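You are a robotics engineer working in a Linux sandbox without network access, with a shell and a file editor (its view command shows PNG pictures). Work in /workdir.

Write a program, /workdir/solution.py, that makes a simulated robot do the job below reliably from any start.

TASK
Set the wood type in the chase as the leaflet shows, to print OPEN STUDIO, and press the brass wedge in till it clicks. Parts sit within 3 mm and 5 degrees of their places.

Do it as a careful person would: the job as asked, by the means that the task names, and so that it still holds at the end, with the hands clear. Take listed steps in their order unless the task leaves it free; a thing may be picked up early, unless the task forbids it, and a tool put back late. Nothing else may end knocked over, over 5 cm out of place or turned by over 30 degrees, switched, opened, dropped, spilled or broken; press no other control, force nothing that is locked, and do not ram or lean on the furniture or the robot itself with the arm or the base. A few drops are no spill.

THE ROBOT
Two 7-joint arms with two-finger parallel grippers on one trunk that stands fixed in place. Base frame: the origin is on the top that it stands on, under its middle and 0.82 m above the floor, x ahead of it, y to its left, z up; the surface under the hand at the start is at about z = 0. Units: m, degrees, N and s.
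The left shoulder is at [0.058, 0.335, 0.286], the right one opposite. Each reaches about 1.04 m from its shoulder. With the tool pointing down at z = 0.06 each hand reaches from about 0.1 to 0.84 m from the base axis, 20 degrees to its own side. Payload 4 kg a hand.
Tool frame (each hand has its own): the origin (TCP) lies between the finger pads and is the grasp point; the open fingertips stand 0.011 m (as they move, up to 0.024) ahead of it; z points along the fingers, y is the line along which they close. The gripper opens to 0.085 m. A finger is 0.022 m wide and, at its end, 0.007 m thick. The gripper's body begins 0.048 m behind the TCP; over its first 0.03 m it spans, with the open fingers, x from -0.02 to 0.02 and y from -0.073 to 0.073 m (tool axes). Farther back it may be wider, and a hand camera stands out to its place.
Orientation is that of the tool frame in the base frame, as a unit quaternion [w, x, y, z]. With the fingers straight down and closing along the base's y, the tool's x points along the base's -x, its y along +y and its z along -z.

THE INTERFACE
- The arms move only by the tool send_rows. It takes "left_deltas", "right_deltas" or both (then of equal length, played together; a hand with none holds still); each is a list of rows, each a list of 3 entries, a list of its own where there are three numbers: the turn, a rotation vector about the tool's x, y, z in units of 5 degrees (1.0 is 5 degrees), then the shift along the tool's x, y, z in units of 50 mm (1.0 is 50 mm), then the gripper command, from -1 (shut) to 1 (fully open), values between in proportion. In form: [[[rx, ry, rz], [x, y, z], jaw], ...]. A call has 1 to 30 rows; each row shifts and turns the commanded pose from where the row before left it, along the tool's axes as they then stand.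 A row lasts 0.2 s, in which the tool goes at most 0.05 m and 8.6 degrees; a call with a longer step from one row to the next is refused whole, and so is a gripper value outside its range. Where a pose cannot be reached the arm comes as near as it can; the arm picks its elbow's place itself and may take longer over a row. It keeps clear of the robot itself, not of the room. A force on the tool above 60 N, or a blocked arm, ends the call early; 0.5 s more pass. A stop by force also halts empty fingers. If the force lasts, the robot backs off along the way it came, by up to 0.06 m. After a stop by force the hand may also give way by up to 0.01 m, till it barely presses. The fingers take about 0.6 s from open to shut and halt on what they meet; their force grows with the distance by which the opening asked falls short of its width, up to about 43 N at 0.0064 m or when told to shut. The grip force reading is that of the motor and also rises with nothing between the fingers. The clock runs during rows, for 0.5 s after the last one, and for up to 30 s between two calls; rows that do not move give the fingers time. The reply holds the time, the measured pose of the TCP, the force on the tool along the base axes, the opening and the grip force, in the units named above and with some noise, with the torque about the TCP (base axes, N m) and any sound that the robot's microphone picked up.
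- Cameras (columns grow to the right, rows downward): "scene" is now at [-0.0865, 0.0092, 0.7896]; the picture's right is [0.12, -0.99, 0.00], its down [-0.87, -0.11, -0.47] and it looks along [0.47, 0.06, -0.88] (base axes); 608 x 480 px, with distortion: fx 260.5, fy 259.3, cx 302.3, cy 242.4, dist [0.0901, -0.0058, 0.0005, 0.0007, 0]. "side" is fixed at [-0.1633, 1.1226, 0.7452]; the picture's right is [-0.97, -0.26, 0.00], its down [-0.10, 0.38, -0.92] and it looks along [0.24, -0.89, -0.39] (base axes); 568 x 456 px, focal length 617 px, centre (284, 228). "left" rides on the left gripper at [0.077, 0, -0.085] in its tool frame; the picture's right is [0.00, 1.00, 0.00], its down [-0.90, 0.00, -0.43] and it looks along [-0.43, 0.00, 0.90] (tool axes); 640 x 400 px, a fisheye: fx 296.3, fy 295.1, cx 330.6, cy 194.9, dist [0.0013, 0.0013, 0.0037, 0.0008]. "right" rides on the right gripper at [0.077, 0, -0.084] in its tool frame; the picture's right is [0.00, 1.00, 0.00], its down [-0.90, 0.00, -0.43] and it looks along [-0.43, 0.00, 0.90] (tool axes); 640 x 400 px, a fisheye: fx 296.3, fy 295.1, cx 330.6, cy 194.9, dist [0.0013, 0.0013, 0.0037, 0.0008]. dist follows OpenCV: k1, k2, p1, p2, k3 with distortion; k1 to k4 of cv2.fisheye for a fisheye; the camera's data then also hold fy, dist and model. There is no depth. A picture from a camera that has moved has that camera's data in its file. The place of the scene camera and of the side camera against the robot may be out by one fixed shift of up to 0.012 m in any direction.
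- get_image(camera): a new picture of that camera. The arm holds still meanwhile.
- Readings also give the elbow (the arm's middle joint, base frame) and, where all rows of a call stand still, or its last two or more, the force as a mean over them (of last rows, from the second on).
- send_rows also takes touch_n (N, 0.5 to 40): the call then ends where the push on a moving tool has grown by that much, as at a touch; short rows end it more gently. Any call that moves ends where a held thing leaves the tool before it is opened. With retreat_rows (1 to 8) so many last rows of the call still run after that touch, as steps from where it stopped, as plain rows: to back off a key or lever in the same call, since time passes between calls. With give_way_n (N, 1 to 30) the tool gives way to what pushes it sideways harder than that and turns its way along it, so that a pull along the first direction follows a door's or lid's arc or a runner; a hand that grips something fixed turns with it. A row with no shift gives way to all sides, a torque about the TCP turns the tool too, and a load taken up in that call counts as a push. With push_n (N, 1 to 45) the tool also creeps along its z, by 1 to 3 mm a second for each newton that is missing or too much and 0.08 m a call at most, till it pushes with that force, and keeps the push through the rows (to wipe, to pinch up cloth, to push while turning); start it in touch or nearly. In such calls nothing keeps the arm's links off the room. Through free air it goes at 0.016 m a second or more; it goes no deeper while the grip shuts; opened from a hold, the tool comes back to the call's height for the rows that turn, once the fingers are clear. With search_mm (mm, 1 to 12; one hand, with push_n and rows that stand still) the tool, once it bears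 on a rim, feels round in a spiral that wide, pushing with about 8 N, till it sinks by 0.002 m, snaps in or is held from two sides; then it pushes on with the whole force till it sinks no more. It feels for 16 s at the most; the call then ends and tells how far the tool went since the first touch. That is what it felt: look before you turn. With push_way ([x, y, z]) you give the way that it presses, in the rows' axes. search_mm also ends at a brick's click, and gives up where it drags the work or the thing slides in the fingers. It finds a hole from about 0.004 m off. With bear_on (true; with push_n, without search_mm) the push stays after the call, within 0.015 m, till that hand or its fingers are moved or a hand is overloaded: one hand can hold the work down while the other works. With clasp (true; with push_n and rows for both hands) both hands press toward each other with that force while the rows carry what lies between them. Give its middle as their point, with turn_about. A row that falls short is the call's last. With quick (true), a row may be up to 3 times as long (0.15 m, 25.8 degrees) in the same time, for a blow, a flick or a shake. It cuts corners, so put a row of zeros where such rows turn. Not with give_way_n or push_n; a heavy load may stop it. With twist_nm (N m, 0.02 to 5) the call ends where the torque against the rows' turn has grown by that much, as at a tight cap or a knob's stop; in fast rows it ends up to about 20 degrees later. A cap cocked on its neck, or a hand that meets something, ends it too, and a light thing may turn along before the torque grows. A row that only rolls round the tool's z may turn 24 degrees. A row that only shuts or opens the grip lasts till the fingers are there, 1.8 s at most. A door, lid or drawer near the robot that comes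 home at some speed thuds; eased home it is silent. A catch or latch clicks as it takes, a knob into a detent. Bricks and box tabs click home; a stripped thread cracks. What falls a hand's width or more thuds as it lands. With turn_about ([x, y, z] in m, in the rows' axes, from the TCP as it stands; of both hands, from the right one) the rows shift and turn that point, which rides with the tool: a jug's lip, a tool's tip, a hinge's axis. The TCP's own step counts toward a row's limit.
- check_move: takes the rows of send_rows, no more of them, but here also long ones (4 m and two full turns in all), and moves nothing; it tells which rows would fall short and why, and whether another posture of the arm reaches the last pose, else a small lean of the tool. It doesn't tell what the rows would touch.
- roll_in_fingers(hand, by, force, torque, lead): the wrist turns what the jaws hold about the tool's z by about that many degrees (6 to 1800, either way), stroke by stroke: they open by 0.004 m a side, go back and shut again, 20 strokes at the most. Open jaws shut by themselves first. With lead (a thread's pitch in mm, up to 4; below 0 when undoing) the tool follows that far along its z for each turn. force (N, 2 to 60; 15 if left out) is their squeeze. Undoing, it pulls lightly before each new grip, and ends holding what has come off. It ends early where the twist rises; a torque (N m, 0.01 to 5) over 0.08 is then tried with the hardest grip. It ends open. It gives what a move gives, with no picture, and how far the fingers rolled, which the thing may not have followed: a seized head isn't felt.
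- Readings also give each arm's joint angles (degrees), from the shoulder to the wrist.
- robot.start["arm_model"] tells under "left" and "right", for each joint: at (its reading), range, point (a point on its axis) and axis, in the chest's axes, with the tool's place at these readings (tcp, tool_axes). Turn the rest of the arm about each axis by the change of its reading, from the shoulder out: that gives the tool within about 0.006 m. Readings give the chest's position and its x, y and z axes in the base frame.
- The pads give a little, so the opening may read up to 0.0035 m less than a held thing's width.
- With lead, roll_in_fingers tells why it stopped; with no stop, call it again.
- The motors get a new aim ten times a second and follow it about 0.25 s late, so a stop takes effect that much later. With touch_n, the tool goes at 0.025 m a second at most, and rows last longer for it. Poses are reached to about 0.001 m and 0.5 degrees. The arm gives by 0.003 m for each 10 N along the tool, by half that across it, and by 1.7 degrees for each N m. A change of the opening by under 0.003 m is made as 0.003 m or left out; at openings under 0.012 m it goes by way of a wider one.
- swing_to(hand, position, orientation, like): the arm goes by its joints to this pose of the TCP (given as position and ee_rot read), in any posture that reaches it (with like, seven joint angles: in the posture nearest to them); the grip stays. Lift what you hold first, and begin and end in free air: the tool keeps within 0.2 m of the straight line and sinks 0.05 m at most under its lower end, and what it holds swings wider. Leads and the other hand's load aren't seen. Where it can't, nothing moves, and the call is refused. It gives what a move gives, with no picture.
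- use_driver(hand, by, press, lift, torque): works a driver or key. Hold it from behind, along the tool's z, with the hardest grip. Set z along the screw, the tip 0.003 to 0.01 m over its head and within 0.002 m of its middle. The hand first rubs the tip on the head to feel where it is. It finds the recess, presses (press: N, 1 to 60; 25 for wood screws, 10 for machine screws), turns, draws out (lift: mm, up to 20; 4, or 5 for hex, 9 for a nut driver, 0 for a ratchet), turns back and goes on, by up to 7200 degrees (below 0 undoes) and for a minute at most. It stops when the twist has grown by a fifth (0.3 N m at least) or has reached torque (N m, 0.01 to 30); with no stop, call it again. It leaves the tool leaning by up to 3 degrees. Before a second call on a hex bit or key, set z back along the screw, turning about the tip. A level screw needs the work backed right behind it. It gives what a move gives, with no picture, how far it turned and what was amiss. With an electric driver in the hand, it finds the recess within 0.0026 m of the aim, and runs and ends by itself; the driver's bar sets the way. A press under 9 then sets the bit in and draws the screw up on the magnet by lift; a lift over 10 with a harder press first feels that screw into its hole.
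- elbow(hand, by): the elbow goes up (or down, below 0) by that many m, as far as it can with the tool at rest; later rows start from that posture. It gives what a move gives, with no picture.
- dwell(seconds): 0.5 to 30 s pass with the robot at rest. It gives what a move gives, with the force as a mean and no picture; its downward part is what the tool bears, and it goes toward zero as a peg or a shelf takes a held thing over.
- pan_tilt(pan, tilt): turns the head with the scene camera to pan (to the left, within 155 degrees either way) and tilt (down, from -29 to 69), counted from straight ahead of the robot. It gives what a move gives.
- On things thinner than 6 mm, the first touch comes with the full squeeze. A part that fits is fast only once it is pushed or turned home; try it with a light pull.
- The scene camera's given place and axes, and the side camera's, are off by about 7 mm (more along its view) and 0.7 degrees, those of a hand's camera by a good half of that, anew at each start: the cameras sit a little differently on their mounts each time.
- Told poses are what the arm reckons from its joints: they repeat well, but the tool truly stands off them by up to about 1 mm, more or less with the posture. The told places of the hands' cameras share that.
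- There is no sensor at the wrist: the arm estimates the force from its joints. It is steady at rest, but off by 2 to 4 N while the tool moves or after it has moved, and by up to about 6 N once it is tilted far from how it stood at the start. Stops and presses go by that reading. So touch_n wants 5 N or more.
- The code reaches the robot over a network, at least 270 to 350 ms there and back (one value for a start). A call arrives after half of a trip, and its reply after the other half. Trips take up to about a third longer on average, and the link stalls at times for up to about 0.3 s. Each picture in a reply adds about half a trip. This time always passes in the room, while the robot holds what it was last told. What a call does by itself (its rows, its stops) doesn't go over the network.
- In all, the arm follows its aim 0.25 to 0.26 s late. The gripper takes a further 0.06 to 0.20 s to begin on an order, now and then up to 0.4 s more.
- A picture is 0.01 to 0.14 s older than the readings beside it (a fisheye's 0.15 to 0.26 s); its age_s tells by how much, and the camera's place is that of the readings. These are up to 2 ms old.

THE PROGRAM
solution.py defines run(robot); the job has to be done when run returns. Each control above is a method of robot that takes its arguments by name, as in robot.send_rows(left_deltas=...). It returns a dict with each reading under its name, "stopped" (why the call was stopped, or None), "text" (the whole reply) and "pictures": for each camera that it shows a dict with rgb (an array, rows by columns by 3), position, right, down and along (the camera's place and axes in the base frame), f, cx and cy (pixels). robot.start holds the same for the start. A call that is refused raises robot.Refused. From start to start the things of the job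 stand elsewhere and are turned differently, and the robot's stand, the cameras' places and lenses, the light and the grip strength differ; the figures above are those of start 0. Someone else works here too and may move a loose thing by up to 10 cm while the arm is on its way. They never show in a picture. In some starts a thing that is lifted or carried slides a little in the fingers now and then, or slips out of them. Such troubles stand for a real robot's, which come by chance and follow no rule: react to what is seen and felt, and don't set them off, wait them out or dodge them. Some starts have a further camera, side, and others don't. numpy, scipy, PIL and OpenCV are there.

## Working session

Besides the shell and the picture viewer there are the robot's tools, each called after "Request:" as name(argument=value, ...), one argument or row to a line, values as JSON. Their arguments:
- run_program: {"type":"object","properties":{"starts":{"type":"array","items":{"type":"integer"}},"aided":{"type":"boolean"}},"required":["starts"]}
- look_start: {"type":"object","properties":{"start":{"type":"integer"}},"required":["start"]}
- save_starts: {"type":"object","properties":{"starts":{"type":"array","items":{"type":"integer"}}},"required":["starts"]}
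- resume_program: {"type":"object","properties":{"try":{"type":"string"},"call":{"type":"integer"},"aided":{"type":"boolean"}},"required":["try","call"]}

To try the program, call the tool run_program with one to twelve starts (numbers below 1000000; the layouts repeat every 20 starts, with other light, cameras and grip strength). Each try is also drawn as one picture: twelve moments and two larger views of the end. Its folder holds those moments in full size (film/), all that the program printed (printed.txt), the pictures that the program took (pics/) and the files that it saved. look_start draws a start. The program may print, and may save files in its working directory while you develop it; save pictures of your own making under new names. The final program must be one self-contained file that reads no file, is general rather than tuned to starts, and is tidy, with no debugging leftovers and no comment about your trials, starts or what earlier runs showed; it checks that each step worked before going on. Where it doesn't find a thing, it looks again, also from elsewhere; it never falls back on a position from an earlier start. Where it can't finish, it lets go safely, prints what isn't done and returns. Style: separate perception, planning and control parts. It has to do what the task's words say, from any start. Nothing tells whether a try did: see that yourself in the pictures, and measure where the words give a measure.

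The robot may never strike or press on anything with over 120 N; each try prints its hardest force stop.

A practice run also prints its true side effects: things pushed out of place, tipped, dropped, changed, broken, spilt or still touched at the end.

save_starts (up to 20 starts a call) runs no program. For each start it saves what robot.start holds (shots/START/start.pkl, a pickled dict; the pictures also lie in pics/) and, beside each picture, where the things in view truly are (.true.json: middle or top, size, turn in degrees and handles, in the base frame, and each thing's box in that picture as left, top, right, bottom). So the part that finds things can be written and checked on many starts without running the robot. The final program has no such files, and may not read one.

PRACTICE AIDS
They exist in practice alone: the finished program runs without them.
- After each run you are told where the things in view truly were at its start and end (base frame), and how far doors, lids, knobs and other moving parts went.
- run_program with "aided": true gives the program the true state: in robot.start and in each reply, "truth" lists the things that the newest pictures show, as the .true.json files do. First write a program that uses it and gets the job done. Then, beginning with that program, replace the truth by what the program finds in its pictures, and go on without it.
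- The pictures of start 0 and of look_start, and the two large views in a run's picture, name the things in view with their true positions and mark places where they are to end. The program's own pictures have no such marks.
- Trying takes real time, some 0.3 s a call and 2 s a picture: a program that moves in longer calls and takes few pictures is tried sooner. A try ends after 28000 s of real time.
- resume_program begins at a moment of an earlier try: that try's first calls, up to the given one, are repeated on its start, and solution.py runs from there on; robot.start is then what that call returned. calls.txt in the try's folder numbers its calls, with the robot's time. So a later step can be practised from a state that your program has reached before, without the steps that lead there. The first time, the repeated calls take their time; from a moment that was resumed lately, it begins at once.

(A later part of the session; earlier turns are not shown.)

```bash
cd /workdir/dev; cat p7_job.py
```

```text
# ======================================================================================
# Control: the job
# ======================================================================================

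@dataclass
class Load:
    """A part in the fingers, with the grasp and the pose that it was taken from."""
    part: Body
    grasp: Grasp
    origin: np.ndarray


class Typesetter:
    TRIES = 24          # steps that may be spent on one slot

    def __init__(self, robot):
        self.robot = robot
        self.arms = {hand: Arm(robot, hand) for hand in ("right", "left")}
        self.world = World()
        self.slots = lay_out()
        self.active = None
        self.load = None
        self.begun = False
        self.clicked = False

    # ---- the arms' turns

    def withdraw(self, arm):
        """Bring an arm from wherever it starts to its parking place and its working posture."""
        (x, y, z), parking = arm.aim[:3, 3], PARKING[arm.hand]
        way = [(x - 0.02, y, max(z - 0.06, min(z, 0.28))), (0.3, y, parking[2]),
               (0.3, 0.55 * SIDE[arm.hand], parking[2]), parking]
        arm.move([pose(point, arm.aim[:3, :3]) for point in way], step=30 * MM, opening=FULLY_OPEN)
        if not all(arm.swing(upright(arm.hand, *parking), posture) for posture in POSTURES[arm.hand]):
            raise Setback(f"the {arm.hand} arm can't take up its working posture")

    def park(self):
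        """Take the working arm out of the way; by its joints if it can't otherwise regain its posture."""
        if self.active:
            arm, parking = self.active, upright(self.active.hand, *PARKING[self.active.hand])
            if arm.cramped:
                arm.rise(0.2)
                arm.swing(parking, POSTURES[arm.hand][-1])
            arm.travel(parking, FULLY_OPEN)
            if arm.astray:
                arm.swing(parking, POSTURES[arm.hand][-1])
            self.active = None

    def take(self, hand):
        """Make one arm the working one, with the other out of its way."""
        if self.active is not self.arms[hand]:
            self.park()
        self.active = self.arms[hand]
        return self.active

    def hands(self, place):
        """Both hands, first the one at work unless it would have to reach far across to the place."""
        return sorted(self.arms, key=lambda hand: (SIDE[hand] * place[1] < -0.2, self.arms[hand] is not self.active))

    def feasible(self, hand, stops, opening):
        """Whether a hand can go to each of the poses in turn."""
        return self.arms[hand].reach.allows(*stops, *map(lifted, stops)) and self.take(hand).can_visit(stops, opening)

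    # ---- looking

    def begin(self):
        """Clear the view, measure the chase with both hands' cameras and find the parts."""
        self.park()
        for arm in self.arms.values():
            self.withdraw(arm)
        self.find_chase()
        self.calibrate("left")
        self.world.board = level(self.world.chase.pose, BOARD_TOP)
        self.survey(self.world.on_bed(shift(x=-0.255))[:3, 3], 0.15, [LETTERS])
        self.calibrate("right")
        self.survey(self.world.on_bed(shift(x=0.23))[:3, 3], 0.12, KINDS[1:])
        self.begun = True

    def find_chase(self):
        """Find the chase roughly with the head's camera, turning the head if need be."""
        self.park()
        for aim in (None, (0, 62), (25, 62), (-25, 62)):
            if aim:
                self.robot.pan_tilt(pan=aim[0], tilt=aim[1])
            view = View(self.robot.get_image(camera="scene")["pictures"]["scene"])
            if self.world.find_chase(view, (0.3, 0.03), 0.33):
                return
        raise GiveUp("the chase is not to be seen")

    def calibrate(self, hand):
        """Learn how a hand's camera sits, and just where the chase is, from three sides."""
        for _ in range(3):
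            arm, views = self.take(hand), []
            for spin, height in ((0, 0.17), (60 * DEG, 0.13), (-60 * DEG, 0.13)):
                tool = arm.reach.skirt(upright(hand, *self.world.chase.pose[:2, 3], height, spin) @ shift(x=-0.03))
                if self.feasible(hand, [tool], FULLY_OPEN):
                    arm.travel(tool, FULLY_OPEN)
                    views.append(arm.look())
            if len(views) > 1 and self.world.find_chase(views[0], self.world.chase.pose[:2, 3], 0.12):
                mount, chase, support = fit_mount(views, self.world.chase, [])
                DEBUG("mount", hand, mount, chase, support)
                if support > 0.6:
                    arm.mount = mount
                    self.world.move_chase(chase.pose)
                    return
            self.find_chase()
        raise GiveUp("the chase can't be measured with the hand's camera")

    def look_down(self, centre, height, spin=0.0, aside=0.0):
        """A picture of a place from above, by whichever hand gets there."""
        for hand in self.hands(centre):
            tool = self.arms[hand].reach.skirt(upright(hand, *centre[:2], height, spin) @ shift(0.015, aside))
            if self.feasible(hand, [tool], FULLY_OPEN):
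                self.active.travel(tool, FULLY_OPEN)
                return self.active.look()
        return None

    def survey(self, centre, radius, kinds=KINDS, height=0.22, spin=0.0):
        """Search the board round a place; loose parts that are no longer there are forgotten."""
        view = self.look_down(centre, height, spin)
        if view is None:
            return
        if np.linalg.norm(centre[:2] - self.world.chase.pose[:2, 3]) < 0.15:
            self.follow_chase(view)
        for kind in kinds:
            known = [part for part in self.world.near(centre, radius) if part.shape in kind and view.shows(part)]
            found = self.world.scan(view, kind, centre, radius)
            self.dismiss([part for part in known if part not in found])

    def dismiss(self, parts):
        """Forget parts that were not seen, except those that are set, which only a review may undo."""
        for part in parts:
            if not any(slot.done and slot.part is part for slot in self.slots):
                self.world.forget(part)

    def hunt(self, shape, place, near=False):
        """Search round a place for a part that may lie any way up, then from close by; tells whether it is found."""
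        rounds = [(0.12, [(0.21, 65 * DEG), (0.23, 0), (0.21, -65 * DEG)])] if not near else []
        rounds += [(0.03, [(0.15, -80 * DEG, -0.08), (0.15, -45 * DEG), (0.15, 45 * DEG), (0.15, 80 * DEG, 0.08)])]
        count = self.world.count(shape)
        for radius, stances in rounds:
            views = [view for view in (self.look_down(place, *stance) for stance in stances) if view]
            if len(views) < 2:
                return False
            self.dismiss(self.world.doubtful(views, self.world.near(place, 0.15)))
            part = find_fallen(self.world, views, shape, place, radius) if self.world.count(shape) <= count else None
            if part is None or not part.fallen:
                return part is not None or self.world.count(shape) > count
            place = part.middle
        print(f"{shape.name} lies tilted by {tilt(part.pose) / DEG:.0f} degrees")
        self.world.parts.append(part)
        return True

    def follow_chase(self, view):
        """Bring the model of the chase up to date, searching for it if it has been moved."""
        if not self.world.track_chase(view):
            if not self.world.find_chase(view, self.world.chase.pose[:2, 3], 0.13):
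                self.find_chase()
            self.world.track_chase(view)

    def confirm(self, view, part):
        """Refit a part to a near view, or to one from aside, as gloss can hide it; else it is forgotten."""
        arm, start = self.active, self.active.aim
        for aside in (None, (-0.055, 0.03), (0, -0.06)):
            if aside:
                arm.travel(arm.reach.skirt(start @ shift(*aside, -0.02)))
                view = arm.look()
            self.world.register(part)
            if part in self.world.scan(view, family(part.shape), part.middle, 15 * MM):
                return arm.travel(start) if aside else None
        self.world.forget(part)
        raise Setback(f"{part.shape.name} is not where it was")

    def inspect(self, arm, part):
        """Measure the chase, a part that has just come into it, and the others."""
        view = arm.look()
        if not self.world.track_chase(view):
            raise Setback("the chase is not where it was")
        self.confirm(view, part)
        self.world.refit(view, [other for other in self.world.contents() if other is not part])
        DEBUG("inspect", part, self.world.in_chase(part.pose))

    def review(self):
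        """Look at all that has been set; a slot whose part isn't in its place is no longer done."""
        unseen = [slot.part for slot in self.slots if slot.done]
        for x, height, spin in ((0, 0.14, 0), (0.03, 0.17, 40 * DEG), (-0.03, 0.17, -40 * DEG)):
            view = self.look_down(self.world.on_bed(shift(x))[:3, 3], height, spin) if unseen else None
            if view is not None:
                self.follow_chase(view)
                seen = self.world.refit(view, unseen)
                unseen = [part for part in unseen if part not in seen]
        for slot in self.slots:
            if slot.done and (slot.part in unseen or not slot.seats(self.world.in_chase(slot.part.pose), 2.3 * MM)):
                print(f"{slot.shape.name} is no longer in its place")
                slot.done = False
        for part in unseen:
            self.world.forget(part)

    def choose(self, slot):
        """The part for a slot, a fallen or a near one first; the board is searched if the model has none."""
        places = [self.world.on_bed(shift(x))[:3, 3] for x in (0, -0.24, 0.24)]
        searches = [functools.partial(self.survey, place, 0.2, KINDS, height, spin)
                    for height, spin in ((0.22, 0), (0.19, 50 * DEG)) for place in places]
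        searches += [functools.partial(self.hunt, slot.shape, self.world.on_bed(shift(x))[:3, 3])
                     for x in (0, -0.17, -0.32, 0.17, 0.32)]
        while True:
            used = [other.part for other in self.slots if other is not slot and other.done]
            spare = [part for part in self.world.parts if part.shape is slot.shape and part not in used]
            if spare:
                return max(spare, key=lambda part: (part.fallen, self.world.holds(part.middle), part is slot.part,
                                                    part.middle[0]))
            if not searches:
                raise GiveUp(f"{slot.shape.name} is not to be found")
            searches.pop(0)()

    # ---- moving parts

    def line_before(self, slot):
        return [other for other in self.slots if other.done and other.y == slot.y and other.x > slot.x]

    def neighbour_edge(self, slot):
        """Where the line so far ends on its left, on the bed."""
        return min([self.world.in_chase(other.part.pose)[0, 3] - other.shape.size[0] / 2
                    for other in self.line_before(slot)], default=INSIDE[0] / 2)

    def setting_stops(self, slot, hand, part_pose):
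        """The poses that a hand has to reach to set a part from where it stands."""
        grasp = setting_grasp(slot, hand)
        target = self.world.on_bed(setting_path(slot, self.neighbour_edge(slot))[-1])
        stops = [part_pose @ grasp.tool, target @ grasp.tool]
        if slot.shape is not WEDGE:
            near = slot.y - slot.shape.size[1] / 2 - STAND_OFF - 4 * MM
            stops.append(self.world.on_bed(pushing_pose(slot, hand, slot.x, near)))
        return stops

    def bring(self, part, slot):
        """Stand a part in the chase if a hand can do so from where it is, else move it to a better place."""
        things = obstacles(self.world, part)
        for hand in self.hands(part.middle):
            grasp = setting_grasp(slot, hand)
            if (fingers_fit(things, part.pose, grasp)
                    and self.feasible(hand, self.setting_stops(slot, hand, part.pose), grasp.clear_opening)):
                self.pick(part, grasp)
                return self.stand_in_chase(slot)
        return self.relay(part, slot)

    def relay(self, part, slot):
        """Move a part to a free place on the board, standing it up and turning it as far as may be."""
        things = obstacles(self.world, part)

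        def can_set(place):
            return any(arm.reach.allows(*self.setting_stops(slot, hand, place))
                       and fingers_fit(things, place, setting_grasp(slot, hand)) for hand, arm in self.arms.items())

        reaches = {hand: self.arms[hand].reach for hand in self.hands(part.middle)}
        for hand, grasp, goal in itertools.islice(relay_plans(self.world, part, reaches, can_set), 40):
            DEBUG("plan", hand, awkwardness(hand, part.pose @ grasp.tool), np.round(np.arcsin((part.pose @ grasp.tool)[2, :2]) / DEG), np.round(np.arcsin((goal @ grasp.tool)[2, :2]) / DEG), round(tilt(goal) / DEG), np.round(goal[:3, 3] * 1e3))
            if self.feasible(hand, [part.pose @ grasp.tool, goal @ grasp.tool], grasp.clear_opening):
                print(f"moving {part.shape.name} to a better place")
                self.pick(part, grasp)
                return self.stand_on_board(goal)
        raise GiveUp(f"{part.shape.name} can't be taken up as it lies")

    def pick(self, part, grasp):
        """Look at a part from just above, take it and lift it."""
        arm, origin, extra = self.active, part.pose, FALLEN_HEADROOM * part.fallen
        arm.travel(lifted(origin @ grasp.tool, TRAVEL_HEIGHT + extra), max(grasp.clear_opening, 64 * MM))
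        if not part.fallen:
            self.confirm(arm.look(), part)
            change = step_between(origin, part.pose)
            if np.linalg.norm(change[:2]) > 8 * MM or abs(change[5]) > 8 * DEG:
                raise Setback(f"{part.shape.name} has been moved")
            origin = level(part.pose, part.pose[2, 3])
        tool = origin @ grasp.tool
        arm.move([shift(z=26 * MM + extra) @ tool], step=15 * MM, opening=grasp.clear_opening, rest=1)
        if arm.feel(tool, 5 * MM) > 4 * MM:
            raise Setback(f"the fingers met something beside {part.shape.name}")
        arm.set_opening(0.0)
        self.world.forget(part)
        if not arm.holds(grasp.width):
            arm.set_opening(grasp.clear_opening)
            raise Setback(f"the fingers missed {part.shape.name}")
        self.load = Load(part, grasp, origin)
        arm.rise(max(TRAVEL_HEIGHT, arm.aim[2, 3] + extra) + extra)
        self.check_hold()

    def check_hold(self):
        if not self.active.holds(self.load.grasp.width):
            raise Setback(f"{self.load.part.shape.name} slipped in the fingers")

    def look_at_load(self):
        """Measure how the part sits in the fingers; gives the view."""
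        self.check_hold()
        view, part, grasp = self.active.look(), self.load.part, self.load.grasp
        grasp.tool = fit_held(view, part.shape, grasp.tool)
        part.pose = view.tool @ inverse(grasp.tool)
        return view

    def lower_to(self, place):
        """Let the part that is held down onto a place; tells whether it got there."""
        goal = place @ self.load.grasp.tool
        self.active.move([shift(z=26 * MM + FALLEN_HEADROOM * self.load.part.fallen) @ goal], step=15 * MM)
        return self.active.feel(shift(z=-0.5 * MM) @ goal, 5 * MM) < 9 * MM

    def release(self, opening):
        arm, part = self.active, self.load.part
        part.pose = arm.tool @ inverse(self.load.grasp.tool)
        arm.set_opening(opening)
        self.load = None
        if not part.fallen:
            self.world.register(part)
        arm.rise(arm.aim[2, 3] + 22 * MM + FALLEN_HEADROOM * part.fallen, 8 * MM)

    def stand_on_board(self, place):
        """Put the part that is held down at a place; one that had fallen is looked at afresh."""
        arm, part, grasp = self.active, self.load.part, self.load.grasp
        arm.travel(lifted(place @ grasp.tool, arm.aim[2, 3]))
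        if not part.fallen:
            self.look_at_load()
        arrived = self.lower_to(place)
        self.check_hold()
        if not arrived:
            raise Setback(f"{part.shape.name} met something on the board")
        self.release(grasp.clear_opening)
        if part.fallen and not self.hunt(part.shape, part.middle, near=True):
            raise Setback(f"{part.shape.name} is not where it was put")

    def stand_in_chase(self, slot):
        """Stand the part that is held just short of its place; the wedge is pressed home at once."""
        arm, part, grasp = self.active, self.load.part, self.load.grasp
        above, *steps = setting_path(slot, self.neighbour_edge(slot))
        arm.travel(lifted(self.world.on_bed(above) @ grasp.tool))
        if not self.world.track_chase(self.look_at_load(), [part]):
            raise Setback("the chase is not where it was")
        arm.sounds.clear()
        arm.move([self.world.on_bed(above) @ grasp.tool], step=10 * MM, rest=1)
        tight = slot.alone or slot.last
        for place in steps:
            asides = (0, 1.4, -1.4, 2.8, -2.8, 4.2, -4.2) if tight and place is steps[-1] else (0,)
            if not any(self.ease_to(shift(*aside * MM * grasp.tool[:2, 0]) @ place) for aside in asides):
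                raise Setback(f"{part.shape.name} met something on its way into the chase")
        for other in self.line_before(slot):        # their gaps have been closed up
            place = self.world.in_chase(other.part.pose)
            other.part.pose = self.world.on_bed(shift(other.x - place[0, 3]) @ place)
        if not tight:                               # a line that is let go under pressure springs back
            arm.move([shift(*-MM * self.world.chase.pose[:3, 0]) @ arm.tool], rest=1)
        if slot.shape is WEDGE:
            self.press_till_click()
            return self.release(grasp.width + 8 * MM)
        self.release(grasp.width + 3 * MM)
        part.pose = self.world.on_bed(steps[-1])

    def ease_to(self, place):
        """Take the part that is held to a pose on the bed; if it is stopped short, it comes back."""
        arm, before = self.active, self.active.aim
        goal = self.world.on_bed(place) @ self.load.grasp.tool
        if before[2, 3] > goal[2, 3] + 5 * MM and np.linalg.norm((goal - before)[:2, 3]) > MM:
            arm.move([lifted(goal, before[2, 3])], step=4 * MM, rest=1)
        way_left = arm.feel(goal)
        self.check_hold()
        if way_left < (6 * MM if self.load.part.shape is WEDGE else 4 * MM):
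            return True
        arm.move([before], step=5 * MM)
        return False

    def press_till_click(self):
        for force in (26, 35, 44, None):
            self.clicked = any(word in sound for sound in self.active.sounds for word in ("click", "snap"))
            if self.clicked or force is None:
                return
            self.active.press(force)

    def push_home(self, part, slot):
        """Push a part that stands in the chase up to the line before it, looking before and after."""
        def behind(hand, gap):
            x, y = self.world.in_chase(part.pose)[:2, 3]
            x = min(x, x + (slot.shape.size[0] - FINGER_WIDTH) / 2 - 1.5 * MM)
            return self.world.on_bed(pushing_pose(slot, hand, x, y - slot.shape.size[1] / 2 - gap))

        hand = next((hand for hand in self.hands(part.middle)
                     if self.arms[hand].reach.allows(behind(hand, 4 * MM))), None)
        if hand is None:
            raise GiveUp(f"no hand can push {part.shape.name} home")
        arm = self.take(hand)
        arm.travel(lifted(behind(hand, 4 * MM), 0.095), PUSH_OPENING)
        self.inspect(arm, part)
        place = self.world.in_chase(part.pose)
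        if not slot.within_push(place) or slot.seats(place, 1.0 * MM):
            return
        start = behind(hand, 3 * MM + abs(np.sin(heading(place))) * FINGER_WIDTH / 2)
        end = behind(hand, place[1, 3] - slot.y - 0.4 * MM)
        arm.move([shift(z=20 * MM) @ start], step=15 * MM)
        if arm.feel(start, 5 * MM) > 4 * MM:
            raise Setback(f"the finger met something behind {part.shape.name}")
        arm.feel(end, 3 * MM)
        part.pose = self.world.on_bed(shift(place[0, 3], slot.y))
        back = shift(*unit(start[:3, 3] - end[:3, 3]) * 3 * MM) @ arm.aim
        arm.move([back, lifted(back, 0.095)], step=12 * MM, rest=1)
        self.inspect(arm, part)

    # ---- the order of work

    def advance(self, slot):
        """Do the next thing that a slot needs."""
        if self.active and (self.active.astray or self.active.cramped):
            self.park()
        slot.part = part = self.choose(slot)
        place = self.world.in_chase(part.pose)
        if part.fallen:
            self.relay(part, slot)
        elif slot.shape is WEDGE:
            if self.clicked:
                slot.done = True
                return self.review()
            self.review()
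            if self.open_slots() == [slot]:
                self.bring(part, slot)
        elif slot.seats(place, 1.0 * MM):
            slot.done = True
            print(f"{slot.shape.name} is set")
        elif slot.within_push(place):
            self.push_home(part, slot)
        else:
            self.bring(part, slot)

    def free_hand(self):
        """Lift the working hand clear and put back what it still holds; tells whether it had lost that."""
        arm, load = self.active, self.load
        arm.rise(TRAVEL_HEIGHT + FALLEN_HEADROOM)
        if load and arm.opening > 3 * MM:
            arm.travel(lifted(load.origin @ load.grasp.tool, arm.aim[2, 3]))
            self.lower_to(load.origin)
        lost = load is not None and arm.opening <= 3 * MM
        if load and not lost:
            self.release(load.grasp.clear_opening)
        self.load = None
        return lost

    def recover(self, slot):
        """Free the hand, look round the place where things went wrong, and account for the slot's part.

        The search for upright parts is kept away from one that may have fallen.
        """
        arm, fallen = self.active, slot.part is not None and slot.part.fallen
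        trouble = place = (arm.tool if arm else self.world.chase.pose)[:3, 3]
        if arm:
            if self.free_hand():
                print(f"{slot.shape.name} has slipped out of the fingers")
                fallen = True
            place = arm.tool[:3, 3]
        radius = min(np.linalg.norm((trouble - place)[:2]) - 0.05, 0.14) if fallen else 0.14
        if radius > 0.03:
            self.survey(trouble, radius)
        self.world.parts = [part for part in self.world.parts if not part.fallen]
        needed = sum(other.shape is slot.shape for other in self.slots)
        if self.world.count(slot.shape) < needed and self.hunt(slot.shape, place):
            return
        if np.linalg.norm(trouble[:2] - self.world.chase.pose[:2, 3]) < 0.13:
            self.review()

    def open_slots(self):
        """The slots that are still to be filled, or whose part has been lost from sight."""
        for slot in self.slots:
            slot.done = slot.done and slot.part in self.world.parts
        return [slot for slot in self.slots if not slot.done]

    def work(self):
        troubled = None
        while self.open_slots():
            slot = troubled or self.open_slots()[0]
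            slot.steps += 1
            if slot.steps > self.TRIES:
                raise GiveUp(f"{slot.shape.name} would not go into its place")
            try:
                if not self.begun:
                    self.begin()
                elif troubled:
                    self.recover(slot)
                else:
                    self.advance(slot)
                troubled = None
            except Setback as setback:
                print(f"another try: {setback}")
                troubled = slot

    def leave(self):
        """Put down whatever is held and take the hands away."""
        for _ in range(3):
            try:
                if self.load:
                    self.free_hand()
                return self.park()
            except (Setback, self.robot.Refused) as reason:
                print(f"trouble in taking the hands away: {reason}")


def run(robot):
    job = Typesetter(robot)
    try:
        job.work()
        print("OPEN STUDIO is set and the wedge has clicked home")
    except (GiveUp, Setback, robot.Refused) as reason:
        missing = ", ".join(slot.shape.name for slot in job.open_slots())
        print(f"not done, because {reason}; still to be set: {missing}")
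    job.leave()
```

```bash
cd /workdir/dev; cat p0_head.py p5_plan.py
```

```text
"""Set wood type in a chase to print OPEN STUDIO and lock it with the brass wedge.

Lengths are in metres and angles in radians unless a name says otherwise.  A pose is a 4 x 4
matrix.  Every part has its own frame: origin in the middle of its foot, x along the line of
type (to the right), y toward the head of the letters, z up.
"""
import functools
import itertools
from dataclasses import dataclass

import cv2
import numpy as np
from scipy.ndimage import gaussian_filter, maximum_filter, minimum_filter
from scipy.spatial import ConvexHull
from scipy.spatial.transform import Rotation

MM = 1e-3
DEG = np.pi / 180
CORNERS = np.array(list(itertools.product((-0.5, 0.5), repeat=3)))      # of a unit box


# ======================================================================================
# Geometry
# ======================================================================================

def pose(position=(0, 0, 0), rotation=None):
    matrix = np.eye(4)
    matrix[:3, 3] = position
    if rotation is not None:
        matrix[:3, :3] = rotation
    return matrix


def shift(x=0.0, y=0.0, z=0.0):
    return pose((x, y, z))


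def turn(x=0.0, y=0.0, z=0.0):
    return pose(rotation=Rotation.from_rotvec([x, y, z]).as_matrix())


def nudge(step):
    """The pose of a shift and a rotation vector, given as six numbers."""
    return shift(*step[:3]) @ turn(*step[3:])


def step_between(start, end):
    """The six numbers that lead from one pose to another, in the axes of the first."""
    change = inverse(start) @ end
    return np.r_[change[:3, 3], Rotation.from_matrix(change[:3, :3]).as_rotvec()]


def inverse(matrix):
    return pose(-matrix[:3, :3].T @ matrix[:3, 3], matrix[:3, :3].T)


def transform(matrix, points):
    return np.asarray(points, float) @ matrix[:3, :3].T + matrix[:3, 3]


def heading(matrix):
    return np.arctan2(matrix[1, 0], matrix[0, 0])


def tilt(matrix):
    return np.arccos(np.clip(matrix[2, 2], -1, 1))


def level(matrix, height):
    """The same place and heading, standing upright at the given height."""
    return shift(*matrix[:2, 3], height) @ turn(z=heading(matrix))


def unit(vectors):
    return vectors / np.maximum(np.linalg.norm(vectors, axis=-1, keepdims=True), 1e-12)


def hull(points):
    """The convex outline of points as seen from above."""
    return cv2.convexHull(np.float32(points[:, :2]))[:, 0]


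def rectangle(width, depth, x=0.0, y=0.0):
    return np.array([[-1, -1], [1, -1], [1, 1], [-1, 1]]) * [width / 2, depth / 2] + [x, y]


# ======================================================================================
# Planning: places in the chase, grasps, paths
# ======================================================================================

FINGERS_DOWN = turn(y=np.pi)
NATURAL_SPIN = {"right": 0.0, "left": np.pi}    # about a part's z: the camera toward the other arm
SIDE = {"right": -1, "left": 1}
# Postures as joint angles in degrees.  A lamp hangs over the left of the bench, so the left arm
# folds up beside it first and then works with its elbow swung far out; a wall stands on the right.
POSTURES = {"right": [[-100, 22, -74, 108, 22, 67, 108]],
            "left": [[-92, 12, -33, 117, 8, 53, 145], [-121, 47, -96, 116, 49, 77, 97]]}
PARKING = {"right": (0.3, -0.55, 0.25), "left": (0.2, 0.62, 0.2)}
ELBOW_OUT = {"right": np.array([14, 52]) * DEG, "left": np.array([60, 84]) * DEG}    # from upright
RIGHTMOST = -0.57           # for elbow and wrist
TRAVEL_HEIGHT = 0.105       # of the tool's origin; what it holds then clears all the type
FALLEN_HEADROOM = 22 * MM   # a fallen part may stand so much taller
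FULLY_OPEN = 85 * MM
STAND_OFF = 17 * MM         # room for a finger between a part and the line before it
WALL = WALL_TOP - BED
THICK_FINGER = 12.5 * MM


@dataclass(eq=False)
class Slot:
    """A place in the chase, on its bed; room is what stays free between it and the near wall."""
    shape: Shape
    x: float
    y: float
    room: float
    alone: bool
    last: bool
    part: Body = None
    done: bool = False
    steps: int = 0

    def offset(self, bed_pose):
        """How far a part stands from here: to the right, ahead, up, and turned."""
        return step_between(shift(self.x, self.y), bed_pose)[[0, 1, 2, 5]]

    def in_line(self, x):
        """Whether an offset along the line is harmless: the next part closes up any gap."""
        return (self.shape.size[0] - INSIDE[0]) / 2 - self.x - 3 * MM < x < 3 * MM

    def within_push(self, bed_pose):
        """Whether a push away from the robot would bring a part home."""
        x, y, z, yaw = self.offset(bed_pose)
        return (self.in_line(x) and -STAND_OFF - 12 * MM < y < 2.5 * MM and abs(z) < 3.5 * MM
                and abs(yaw) < 12 * DEG)

    def seats(self, bed_pose, tolerance):
        """Whether a part is home."""
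        x, y, z, yaw = self.offset(bed_pose)
        return (self.in_line(x) and abs(y) < tolerance and abs(z) < 2.5 * MM
                and abs(yaw) * max(self.shape.size[:2]) / 2 < tolerance)


def lay_out():
    """The slots in the leaflet's order, each line tight against the right and the far wall."""
    slots, far = [], INSIDE[1] / 2
    for line in LINES:
        right = INSIDE[0] / 2
        for index, name in enumerate(line):
            width, depth = SHAPES[name].size[:2]
            alone = len(line) == 1
            slots.append(Slot(SHAPES[name], 0.0 if alone else right - width / 2, far - depth / 2,
                              far - depth + INSIDE[1] / 2, alone, index == len(line) - 1))
            right -= width
        far -= depth
    return slots


@dataclass
class Grasp:
    """The tool's pose in a part's frame, the part's width between the fingers, and their opening."""
    tool: np.ndarray
    width: float
    clear_opening: float


def make_grasp(extent, spin, lean=0.0, tip=5 * MM, x=0.0, y=0.0, play=14 * MM):
    """A grasp on a box from above, leaning about the closing line, with the fingers' lowest point at tip."""
    width = extent[1] if abs(np.cos(spin)) > 0.5 else extent[0]
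    pivot = max(extent[2] - 9 * MM, tip)
    beyond = (pivot - tip - FINGER_WIDTH / 2 * abs(np.sin(lean))) / np.cos(lean)
    tool = (shift(x, y, pivot) @ turn(z=spin) @ FINGERS_DOWN @ turn(y=lean)
            @ shift(z=beyond - fingertip(width)))
    return Grasp(tool, width, width + play)


def setting_grasp(slot, hand):
    """The upright grasp with which a hand can stand a part in the chase; the wedge is held by its tab."""
    if slot.shape is WEDGE:
        return make_grasp(np.array(TAB) * MM, -np.pi / 2, tip=WEDGE.size[2] + 1.5 * MM, y=-4 * MM)
    tip = 5 * MM if slot.room > STAND_OFF + 2 * THICK_FINGER else WALL + 0.8 * MM
    overhang = max(FINGER_WIDTH / 2 + 1.5 * MM - slot.shape.size[0] / 2, 0)
    return make_grasp(slot.shape.extent, NATURAL_SPIN[hand], tip=tip, x=-overhang)


def setting_path(slot, neighbour_edge):
    """Poses of a part on the bed: above its place, then the steps that stand it there.

    It comes down clear of the part before it and is slid up to that; the last one of a line
    is slid above the wall, which closes up the line, and is then let down into the gap.
    """
    y = slot.y - (slot.room / 2 + 0.5 * MM if slot.shape is WEDGE else STAND_OFF)
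    if slot.alone:
        return [shift(0, y, 32 * MM), shift(0, y, WALL + 4 * MM), shift(0, y, -0.4 * MM)]
    start = min(slot.x, neighbour_edge - slot.shape.size[0] / 2) - 5 * MM
    if slot.last or start - slot.shape.size[0] / 2 < -INSIDE[0] / 2 + 2 * MM:
        height = WALL + 2.5 * MM
        return [shift(start, y, 32 * MM), shift(start, y, height), shift(slot.x, y, height),
                shift(slot.x - MM, y, height), shift(slot.x - MM, y, -0.4 * MM)]
    return [shift(start, y, 32 * MM), shift(start, y, 1.5 * MM), shift(slot.x + MM, y, 1.5 * MM),
            shift(slot.x + 0.5 * MM, y, -0.4 * MM)]


PUSH_OPENING = 80 * MM


def pushing_pose(slot, hand, x, y):
    """The tool on the bed with the tip of its near finger's pad at x, y, the far finger held high."""
    height = 7 * MM if slot.room > STAND_OFF + 2 * THICK_FINGER else WALL + 3 * MM
    pitch = np.arcsin((28 * MM - height) / PUSH_OPENING)
    return (shift(x, y, height) @ turn(x=pitch) @ shift(0, PUSH_OPENING / 2, fingertip(PUSH_OPENING))
            @ turn(z=NATURAL_SPIN[hand]) @ FINGERS_DOWN)


def upright(hand, x, y, z, spin=0.0):
    """The tool pointing down at a place; unspun, it closes toward the robot."""
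    return shift(x, y, z) @ turn(z=NATURAL_SPIN[hand] + spin - np.pi / 2) @ FINGERS_DOWN


def lifted(tool, height=TRAVEL_HEIGHT):
    return shift(z=max(height - tool[2, 3], 0)) @ tool


def through(waypoints, length=36 * MM, angle=8 * DEG):
    """Poses on the straight ways from the first waypoint on, in steps no longer than those given."""
    poses = []
    for start, end in zip(waypoints, waypoints[1:]):
        step = step_between(start, end)
        count = int(np.ceil(max(np.linalg.norm(step[:3]) / length, np.linalg.norm(step[3:]) / angle) - 1e-3))
        poses += [start @ nudge(step * (index + 1) / count) for index in range(count)]
    return poses


class Reach:
    """Where an arm can put its wrist: in a shell round its shoulder."""

    def __init__(self, model, chest):
        joints = np.array(model["point"])
        upper, fore = np.linalg.norm(joints[3] - joints[1]), np.linalg.norm(joints[5] - joints[3])
        bend = model["range"][3][1] * DEG
        self.shoulder = joints[1] + chest
        self.hand_length = np.linalg.norm(joints[5] - model["tcp"])
        self.nearest = np.sqrt(upper ** 2 + fore ** 2 + 2 * upper * fore * np.cos(bend)) + 10 * MM
        self.farthest = upper + fore - 15 * MM

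    def wrist(self, tool):
        return transform(tool, [0, 0, -self.hand_length]) - self.shoulder

    def allows(self, *tools):
        return all(self.nearest < np.linalg.norm(self.wrist(tool)) < self.farthest for tool in tools)

    def skirt(self, tool):
        """The pose, moved forward if its wrist would come too near the shoulder."""
        x, y, z = self.wrist(tool)
        least = np.sqrt(max((self.nearest + 10 * MM) ** 2 - y * y - z * z, 0))
        return shift(x=max(least - x, 0) if least > 0 else 0) @ tool

    def routes(self, start, goal):
        """Ways up to the travelling height, across and down to the goal.

        The tool turns along the way, at its beginning or at its end, and far turns may go either way round.
        """
        up, over = lifted(start), lifted(goal)
        step = step_between(up, over)
        angle, halfway = np.linalg.norm(step[3:]), up @ nudge(step / 2)
        stretches = [(up, over), (up, up), (over, over)][:3 if angle > 20 * DEG else 1]
        middles = [halfway, halfway @ turn(z=np.pi)][:2 if angle > 120 * DEG else 1]
        for (first, last), middle in itertools.product(stretches, middles):
            places = first[:3, 3], (first + last)[:3, 3] / 2, last[:3, 3]
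            turning = [pose(place, tool[:3, :3]) for place, tool in zip(places, (up, middle, over))]
            across = through([up, *turning, over])
            yield [*through([start, up]), *map(self.skirt, across[:-1]), over, *through([over, goal])]


class Linkage:
    """The joints of an arm, for foreseeing its posture while the tool follows a way."""

    def __init__(self, hand, model, chest, angles, tool):
        self.points, self.axes = np.array(model["point"]) + chest, np.array(model["axis"])
        self.angles, self.limits = np.array(model["at"]) * DEG, np.array(model["range"]).T * DEG
        self.hand, self.tool = hand, np.eye(4)
        self.tool = inverse(self.forward(angles)[0]) @ tool

    def forward(self, angles):
        """The tool's pose, and a point and the axis of each joint."""
        link, points, axes = np.eye(4), [], []
        for point, axis, change in zip(self.points, self.axes, angles - self.angles):
            points.append(transform(link, point))
            axes.append(link[:3, :3] @ axis)
            rotation = cv2.Rodrigues(axis * change)[0]
            link = link @ pose(point - rotation @ point, rotation)
        return link @ self.tool, np.array(points), np.array(axes)

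    def follow(self, angles, goal):
        """The joint angles after the least motion that takes the tool to a pose nearby."""
        for _ in range(3):
            tool, points, axes = self.forward(angles)
            error = step_between(tool, goal).reshape(2, 3) @ tool[:3, :3].T
            slopes = np.hstack([np.cross(axes, tool[:3, 3] - points), axes])
            angles = angles + slopes @ np.linalg.solve(slopes.T @ slopes + 1e-5 * np.eye(6), error.ravel())
        return angles

    def elbow(self, angles):
        return self.forward(angles)[1][3]

    def swivel(self, angles):
        """How far the elbow is swung outward from upright."""
        shoulder, elbow, wrist = self.forward(angles)[1][1::2]
        axis = unit(wrist - shoulder)
        up = unit([0, 0, 1] - axis * axis[2])
        return np.arctan2((elbow - shoulder) @ np.cross(up, axis) * SIDE[self.hand], (elbow - shoulder) @ up)

    def swung(self, angles, swivel):
        """The joint angles after the elbow has gone to a swivel with the tool at rest."""
        tool = self.forward(angles)[0]
        for _ in range(8):
            _, points, axes = self.forward(angles)
            idle = np.linalg.svd(np.hstack([np.cross(axes, tool[:3, 3] - points), axes]))[0][:, -1]
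            now = self.swivel(angles)
            rate = (self.swivel(angles + 1e-3 * idle) - now) / 1e-3
            angles = self.follow(angles + idle * np.clip((swivel - now) / rate, -0.3, 0.3), tool)
        return angles

    def ease(self, angles):
        """How far, as an angle, a posture is from the room, the joints' limits and a straight wrist."""
        _, elbow, wrist = self.forward(angles)[1][1::2]
        swivel, (least, most) = self.swivel(angles), ELBOW_OUT[self.hand]
        return min(swivel - least, most - swivel, angles[5] - 21 * DEG, 3 * (elbow[1] - RIGHTMOST),
                   20 * (wrist[1] - RIGHTMOST), *(angles - self.limits[0]), *(self.limits[1] - angles))

    def postures(self, angles, way):
        """A posture and those that follow it along a way, for as long as they are at ease."""
        postures = [angles]
        for tool in way:
            angles = self.follow(angles, tool)
            if self.ease(angles) < 0:
                break
            postures.append(angles)
        return postures

    def next_leg(self, angles, way):
        """The postures for the first stretch of a way; where need be, it begins with the elbow swung."""
        legs = [self.postures(angles, way)]
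        if len(legs[0]) <= min(len(way), 4):
            for swivel in np.linspace(*ELBOW_OUT[self.hand], 7)[1:-1]:
                start = self.swung(angles, swivel)
                if abs(self.elbow(start) - self.elbow(angles))[2] > 0.012 and self.ease(start) > 0:
                    legs.append(self.postures(start, way))
        return max(legs, key=lambda leg: (len(leg), min(self.ease(leg[0]), self.ease(leg[-1]))))

    def arrival(self, angles, way):
        """The posture at the end of a way, or None if that can't be followed at ease."""
        while way:
            leg = self.next_leg(angles, way)
            if len(leg) == 1:
                return None
            angles, way = leg[-1], way[len(leg) - 1:]
        return angles


# ======================================================================================
# Planning: bringing a part to a better place, and standing a fallen one up
# ======================================================================================

ROLLING_LEAN = -38 * DEG        # taken so, a part is rolled a quarter turn by leaning the other way
FINGER_SECTIONS = np.array([(8, 0), (12.5, 12), (20, 24), (32, 36)]) * MM   # thickness, way back from the tip


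def obstacles(world, part):
    """Footprint and top of the board, the chase and all parts but the given one."""
    board = np.c_[rectangle(*BOARD_SIZE), np.zeros(4)]
    solids = [transform(world.board, board)] + [transform(world.chase.pose, solid.corners) for solid in CHASE.solids]
    solids += [other.corners() for other in world.parts if other is not part]
    return [(hull(corners), corners[:, 2].max()) for corners in solids]


def finger_boxes(part_pose, grasp):
    """The corners of boxes that enclose the fingers, open or shut on the part."""
    thickness, back = np.tile(FINGER_SECTIONS + [(grasp.clear_opening - grasp.width) / 2, 0], (2, 1)).T
    side = np.repeat([-1, 1], len(FINGER_SECTIONS))
    middles = np.c_[0 * side, side * (grasp.width + thickness) / 2, fingertip(grasp.width) - back - 5 * MM]
    sizes = np.c_[0 * side + FINGER_WIDTH + 3 * MM, thickness + 2 * MM, 0 * side + 10 * MM]
    return transform(part_pose @ grasp.tool, middles[:, None] + CORNERS * sizes[:, None])


def fingers_fit(things, part_pose, grasp):
    """Whether the fingers find room beside a part at a pose, among the obstacles."""
    boxes = finger_boxes(part_pose, grasp)
    lowest, whole = boxes[..., 2].min(axis=1) - 0.3 * MM, hull(boxes.reshape(-1, 3))
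    return lowest.min() > 0 and not any(
        overlap(hull(box), outline) for outline, top in things if lowest.min() < top and overlap(whole, outline)
        for box in boxes[lowest < top])


def attitudes(shape):
    """The 24 poses in which a part lies square on the floor over the origin, the upright one first."""
    turns = sorted(Rotation.create_group("O").as_matrix().round(), key=lambda matrix: -matrix.trace())
    return [pose((0, 0, np.abs(matrix[2]) @ shape.extent / 2), matrix) @ shift(z=-shape.height / 2) for matrix in turns]


def disorder(shape, attitude):
    """0 for a part that stands ready to be set, 1 if it is turned, 2 on its side and 3 face down."""
    if attitude[2, 2] > 0.7:
        return 0 if attitude[0, 0] > 0.7 or (shape.symmetric and attitude[0, 0] < -0.7) else 1
    return 2 if attitude[2, 2] > -0.7 else 3


def grasp_lying(shape, attitude, spin, lean, tip=5 * MM, aside=0.0, play=14 * MM):
    """A grasp from above on a part that lies in an attitude, aside from its middle along the fingers' width."""
    extent = np.abs(attitude[:3, :3]) @ shape.extent
    grasp = make_grasp(extent, spin, lean, tip, aside * np.cos(spin), aside * np.sin(spin), play)
    grasp.tool = inverse(attitude) @ grasp.tool
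    return grasp


def moving_grasps(shape, attitude):
    """Grasps for a part that lies about in an attitude, each with a cost; a firm and roomy one costs least."""
    extent = np.abs(attitude[:3, :3]) @ shape.extent
    tips = {2.5 * MM if shape is WEDGE or extent[2] < 15 * MM else 4 * MM, WALL + 0.4 * MM, extent[2] - 9 * MM}
    leans = np.array([0, 10, -10, 20, -20, 30, -30, 38, -38]) * DEG
    pad = grid(FINGER_WIDTH - 2 * MM, 20 * MM, 2 * MM).reshape(-1, 3)[:, [0, 2, 1]]
    spins = [quarter * np.pi / 2 for quarter in range(4) if extent[1 - quarter % 2] < 60 * MM]
    for spin, lean, tip, aside, play in itertools.product(
            spins, leans, tips, np.arange(-12, 13, 4) * MM, (14 * MM, 5 * MM)):
        grasp = grasp_lying(shape, attitude, spin, lean, tip, aside, play)
        touch = transform(grasp.tool, pad + [0, 0, fingertip(grasp.width) - 11 * MM]) - [0, 0, shape.size[2] / 2]
        bite = (np.abs(touch) < shape.size / 2).all(axis=1).mean()
        if bite > 0.05:
            yield 40 * (1 - bite) + 300 * (bite < 0.1) + (abs(aside) - 3 * play) / MM, grasp


def awkwardness(hand, tool):
    """A cost for how far a hand leans and is spun; infinite where it or its camera would touch the bench."""
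    lean, roll = np.arcsin(np.clip(tool[2, :2], -1, 1)) / DEG
    if tool[2, 2] > 0 or lean < -41 or abs(roll) > 36 or abs(lean) + abs(roll) > 58:
        return np.inf
    spin = np.arccos(np.clip(-SIDE[hand] * tool[0, 1], -1, 1)) / DEG
    return 0.5 * abs(lean) + abs(roll) + 0.07 * spin


def free_places(world, things, shape, attitude):
    """Poses of a part in an attitude on the board with room round them; those near the chase first."""
    xs, ys = np.arange(130, 380, 15) * MM, np.linspace(-75, 75, 9) * MM
    for x, y in sorted(itertools.product([*xs, *-xs], ys), key=lambda at: abs(at[0]) + 0.2 * abs(at[1])):
        body = Body(shape, world.board @ shift(x, y) @ attitude)
        outline = body.outline(10 * MM)
        if world.on_board(body.corners(8 * MM)).all() and not any(
                top > BOARD_TOP + MM and overlap(outline, other) for other, top in things):
            yield body.pose


def relay_plans(world, part, reaches, can_set):
    """Ways to take a part to a better place, the best first, as (hand, grasp, new pose).

    reaches holds the Reach of each hand, the preferred one first; can_set tells of an upright
    pose whether the part can be set from there.
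    """
    shape, things, lying = part.shape, obstacles(world, part), attitudes(part.shape)
    present = max(lying, key=lambda attitude: round((part.pose @ inverse(attitude))[2, 2], 3))
    worst = max(disorder(shape, present), 1)

    def workable(hand, part_pose, grasp):
        tool = part_pose @ grasp.tool
        wrist = transform(inverse(world.board), reaches[hand].wrist(tool) + reaches[hand].shoulder)
        return reaches[hand].allows(tool) and wrist[1] < BOARD_SIZE[1] / 2 and fingers_fit(things, part_pose, grasp)

    def leads_on(attitude, place):
        rank = disorder(shape, attitude)
        if rank >= disorder(shape, present) and np.linalg.norm((place - part.pose)[:2, 3]) < 0.06:
            return False
        if rank < 2:
            return rank == 1 or can_set(place if attitude[0, 0] > 0 else place @ turn(z=np.pi))
        return any(disorder(shape, turn(y=-SIDE[hand] * np.pi / 2) @ attitude) < rank
                   and workable(hand, place, grasp_lying(shape, attitude, NATURAL_SPIN[hand], ROLLING_LEAN))
                   for hand in reaches)

    @functools.cache
    def goals(index):
        return [place for place in free_places(world, things, shape, lying[index]) if leads_on(lying[index], place)]

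    options = []
    for (order, hand), (cost, grasp) in itertools.product(enumerate(reaches), moving_grasps(shape, present)):
        cost += 8 * order + awkwardness(hand, part.pose @ grasp.tool)
        for index, attitude in enumerate(lying):
            if np.isfinite(cost) and disorder(shape, attitude) <= worst:
                total = cost + 200 * disorder(shape, attitude) + awkwardness(hand, world.board @ attitude @ grasp.tool)
                options += [(total, hand, grasp, index)] if np.isfinite(total) else []
    offered = set()
    for _, hand, grasp, index in sorted(options, key=lambda option: option[0]):
        kind = hand, index, tuple(grasp.tool[:3, :3].round(2).ravel())
        if kind not in offered and fingers_fit([], lying[index], grasp) and workable(hand, part.pose, grasp):
            goal = next((goal for goal in goals(index) if workable(hand, goal, grasp)), None)
            if goal is not None:
                offered.add(kind)
                yield hand, grasp, goal
```

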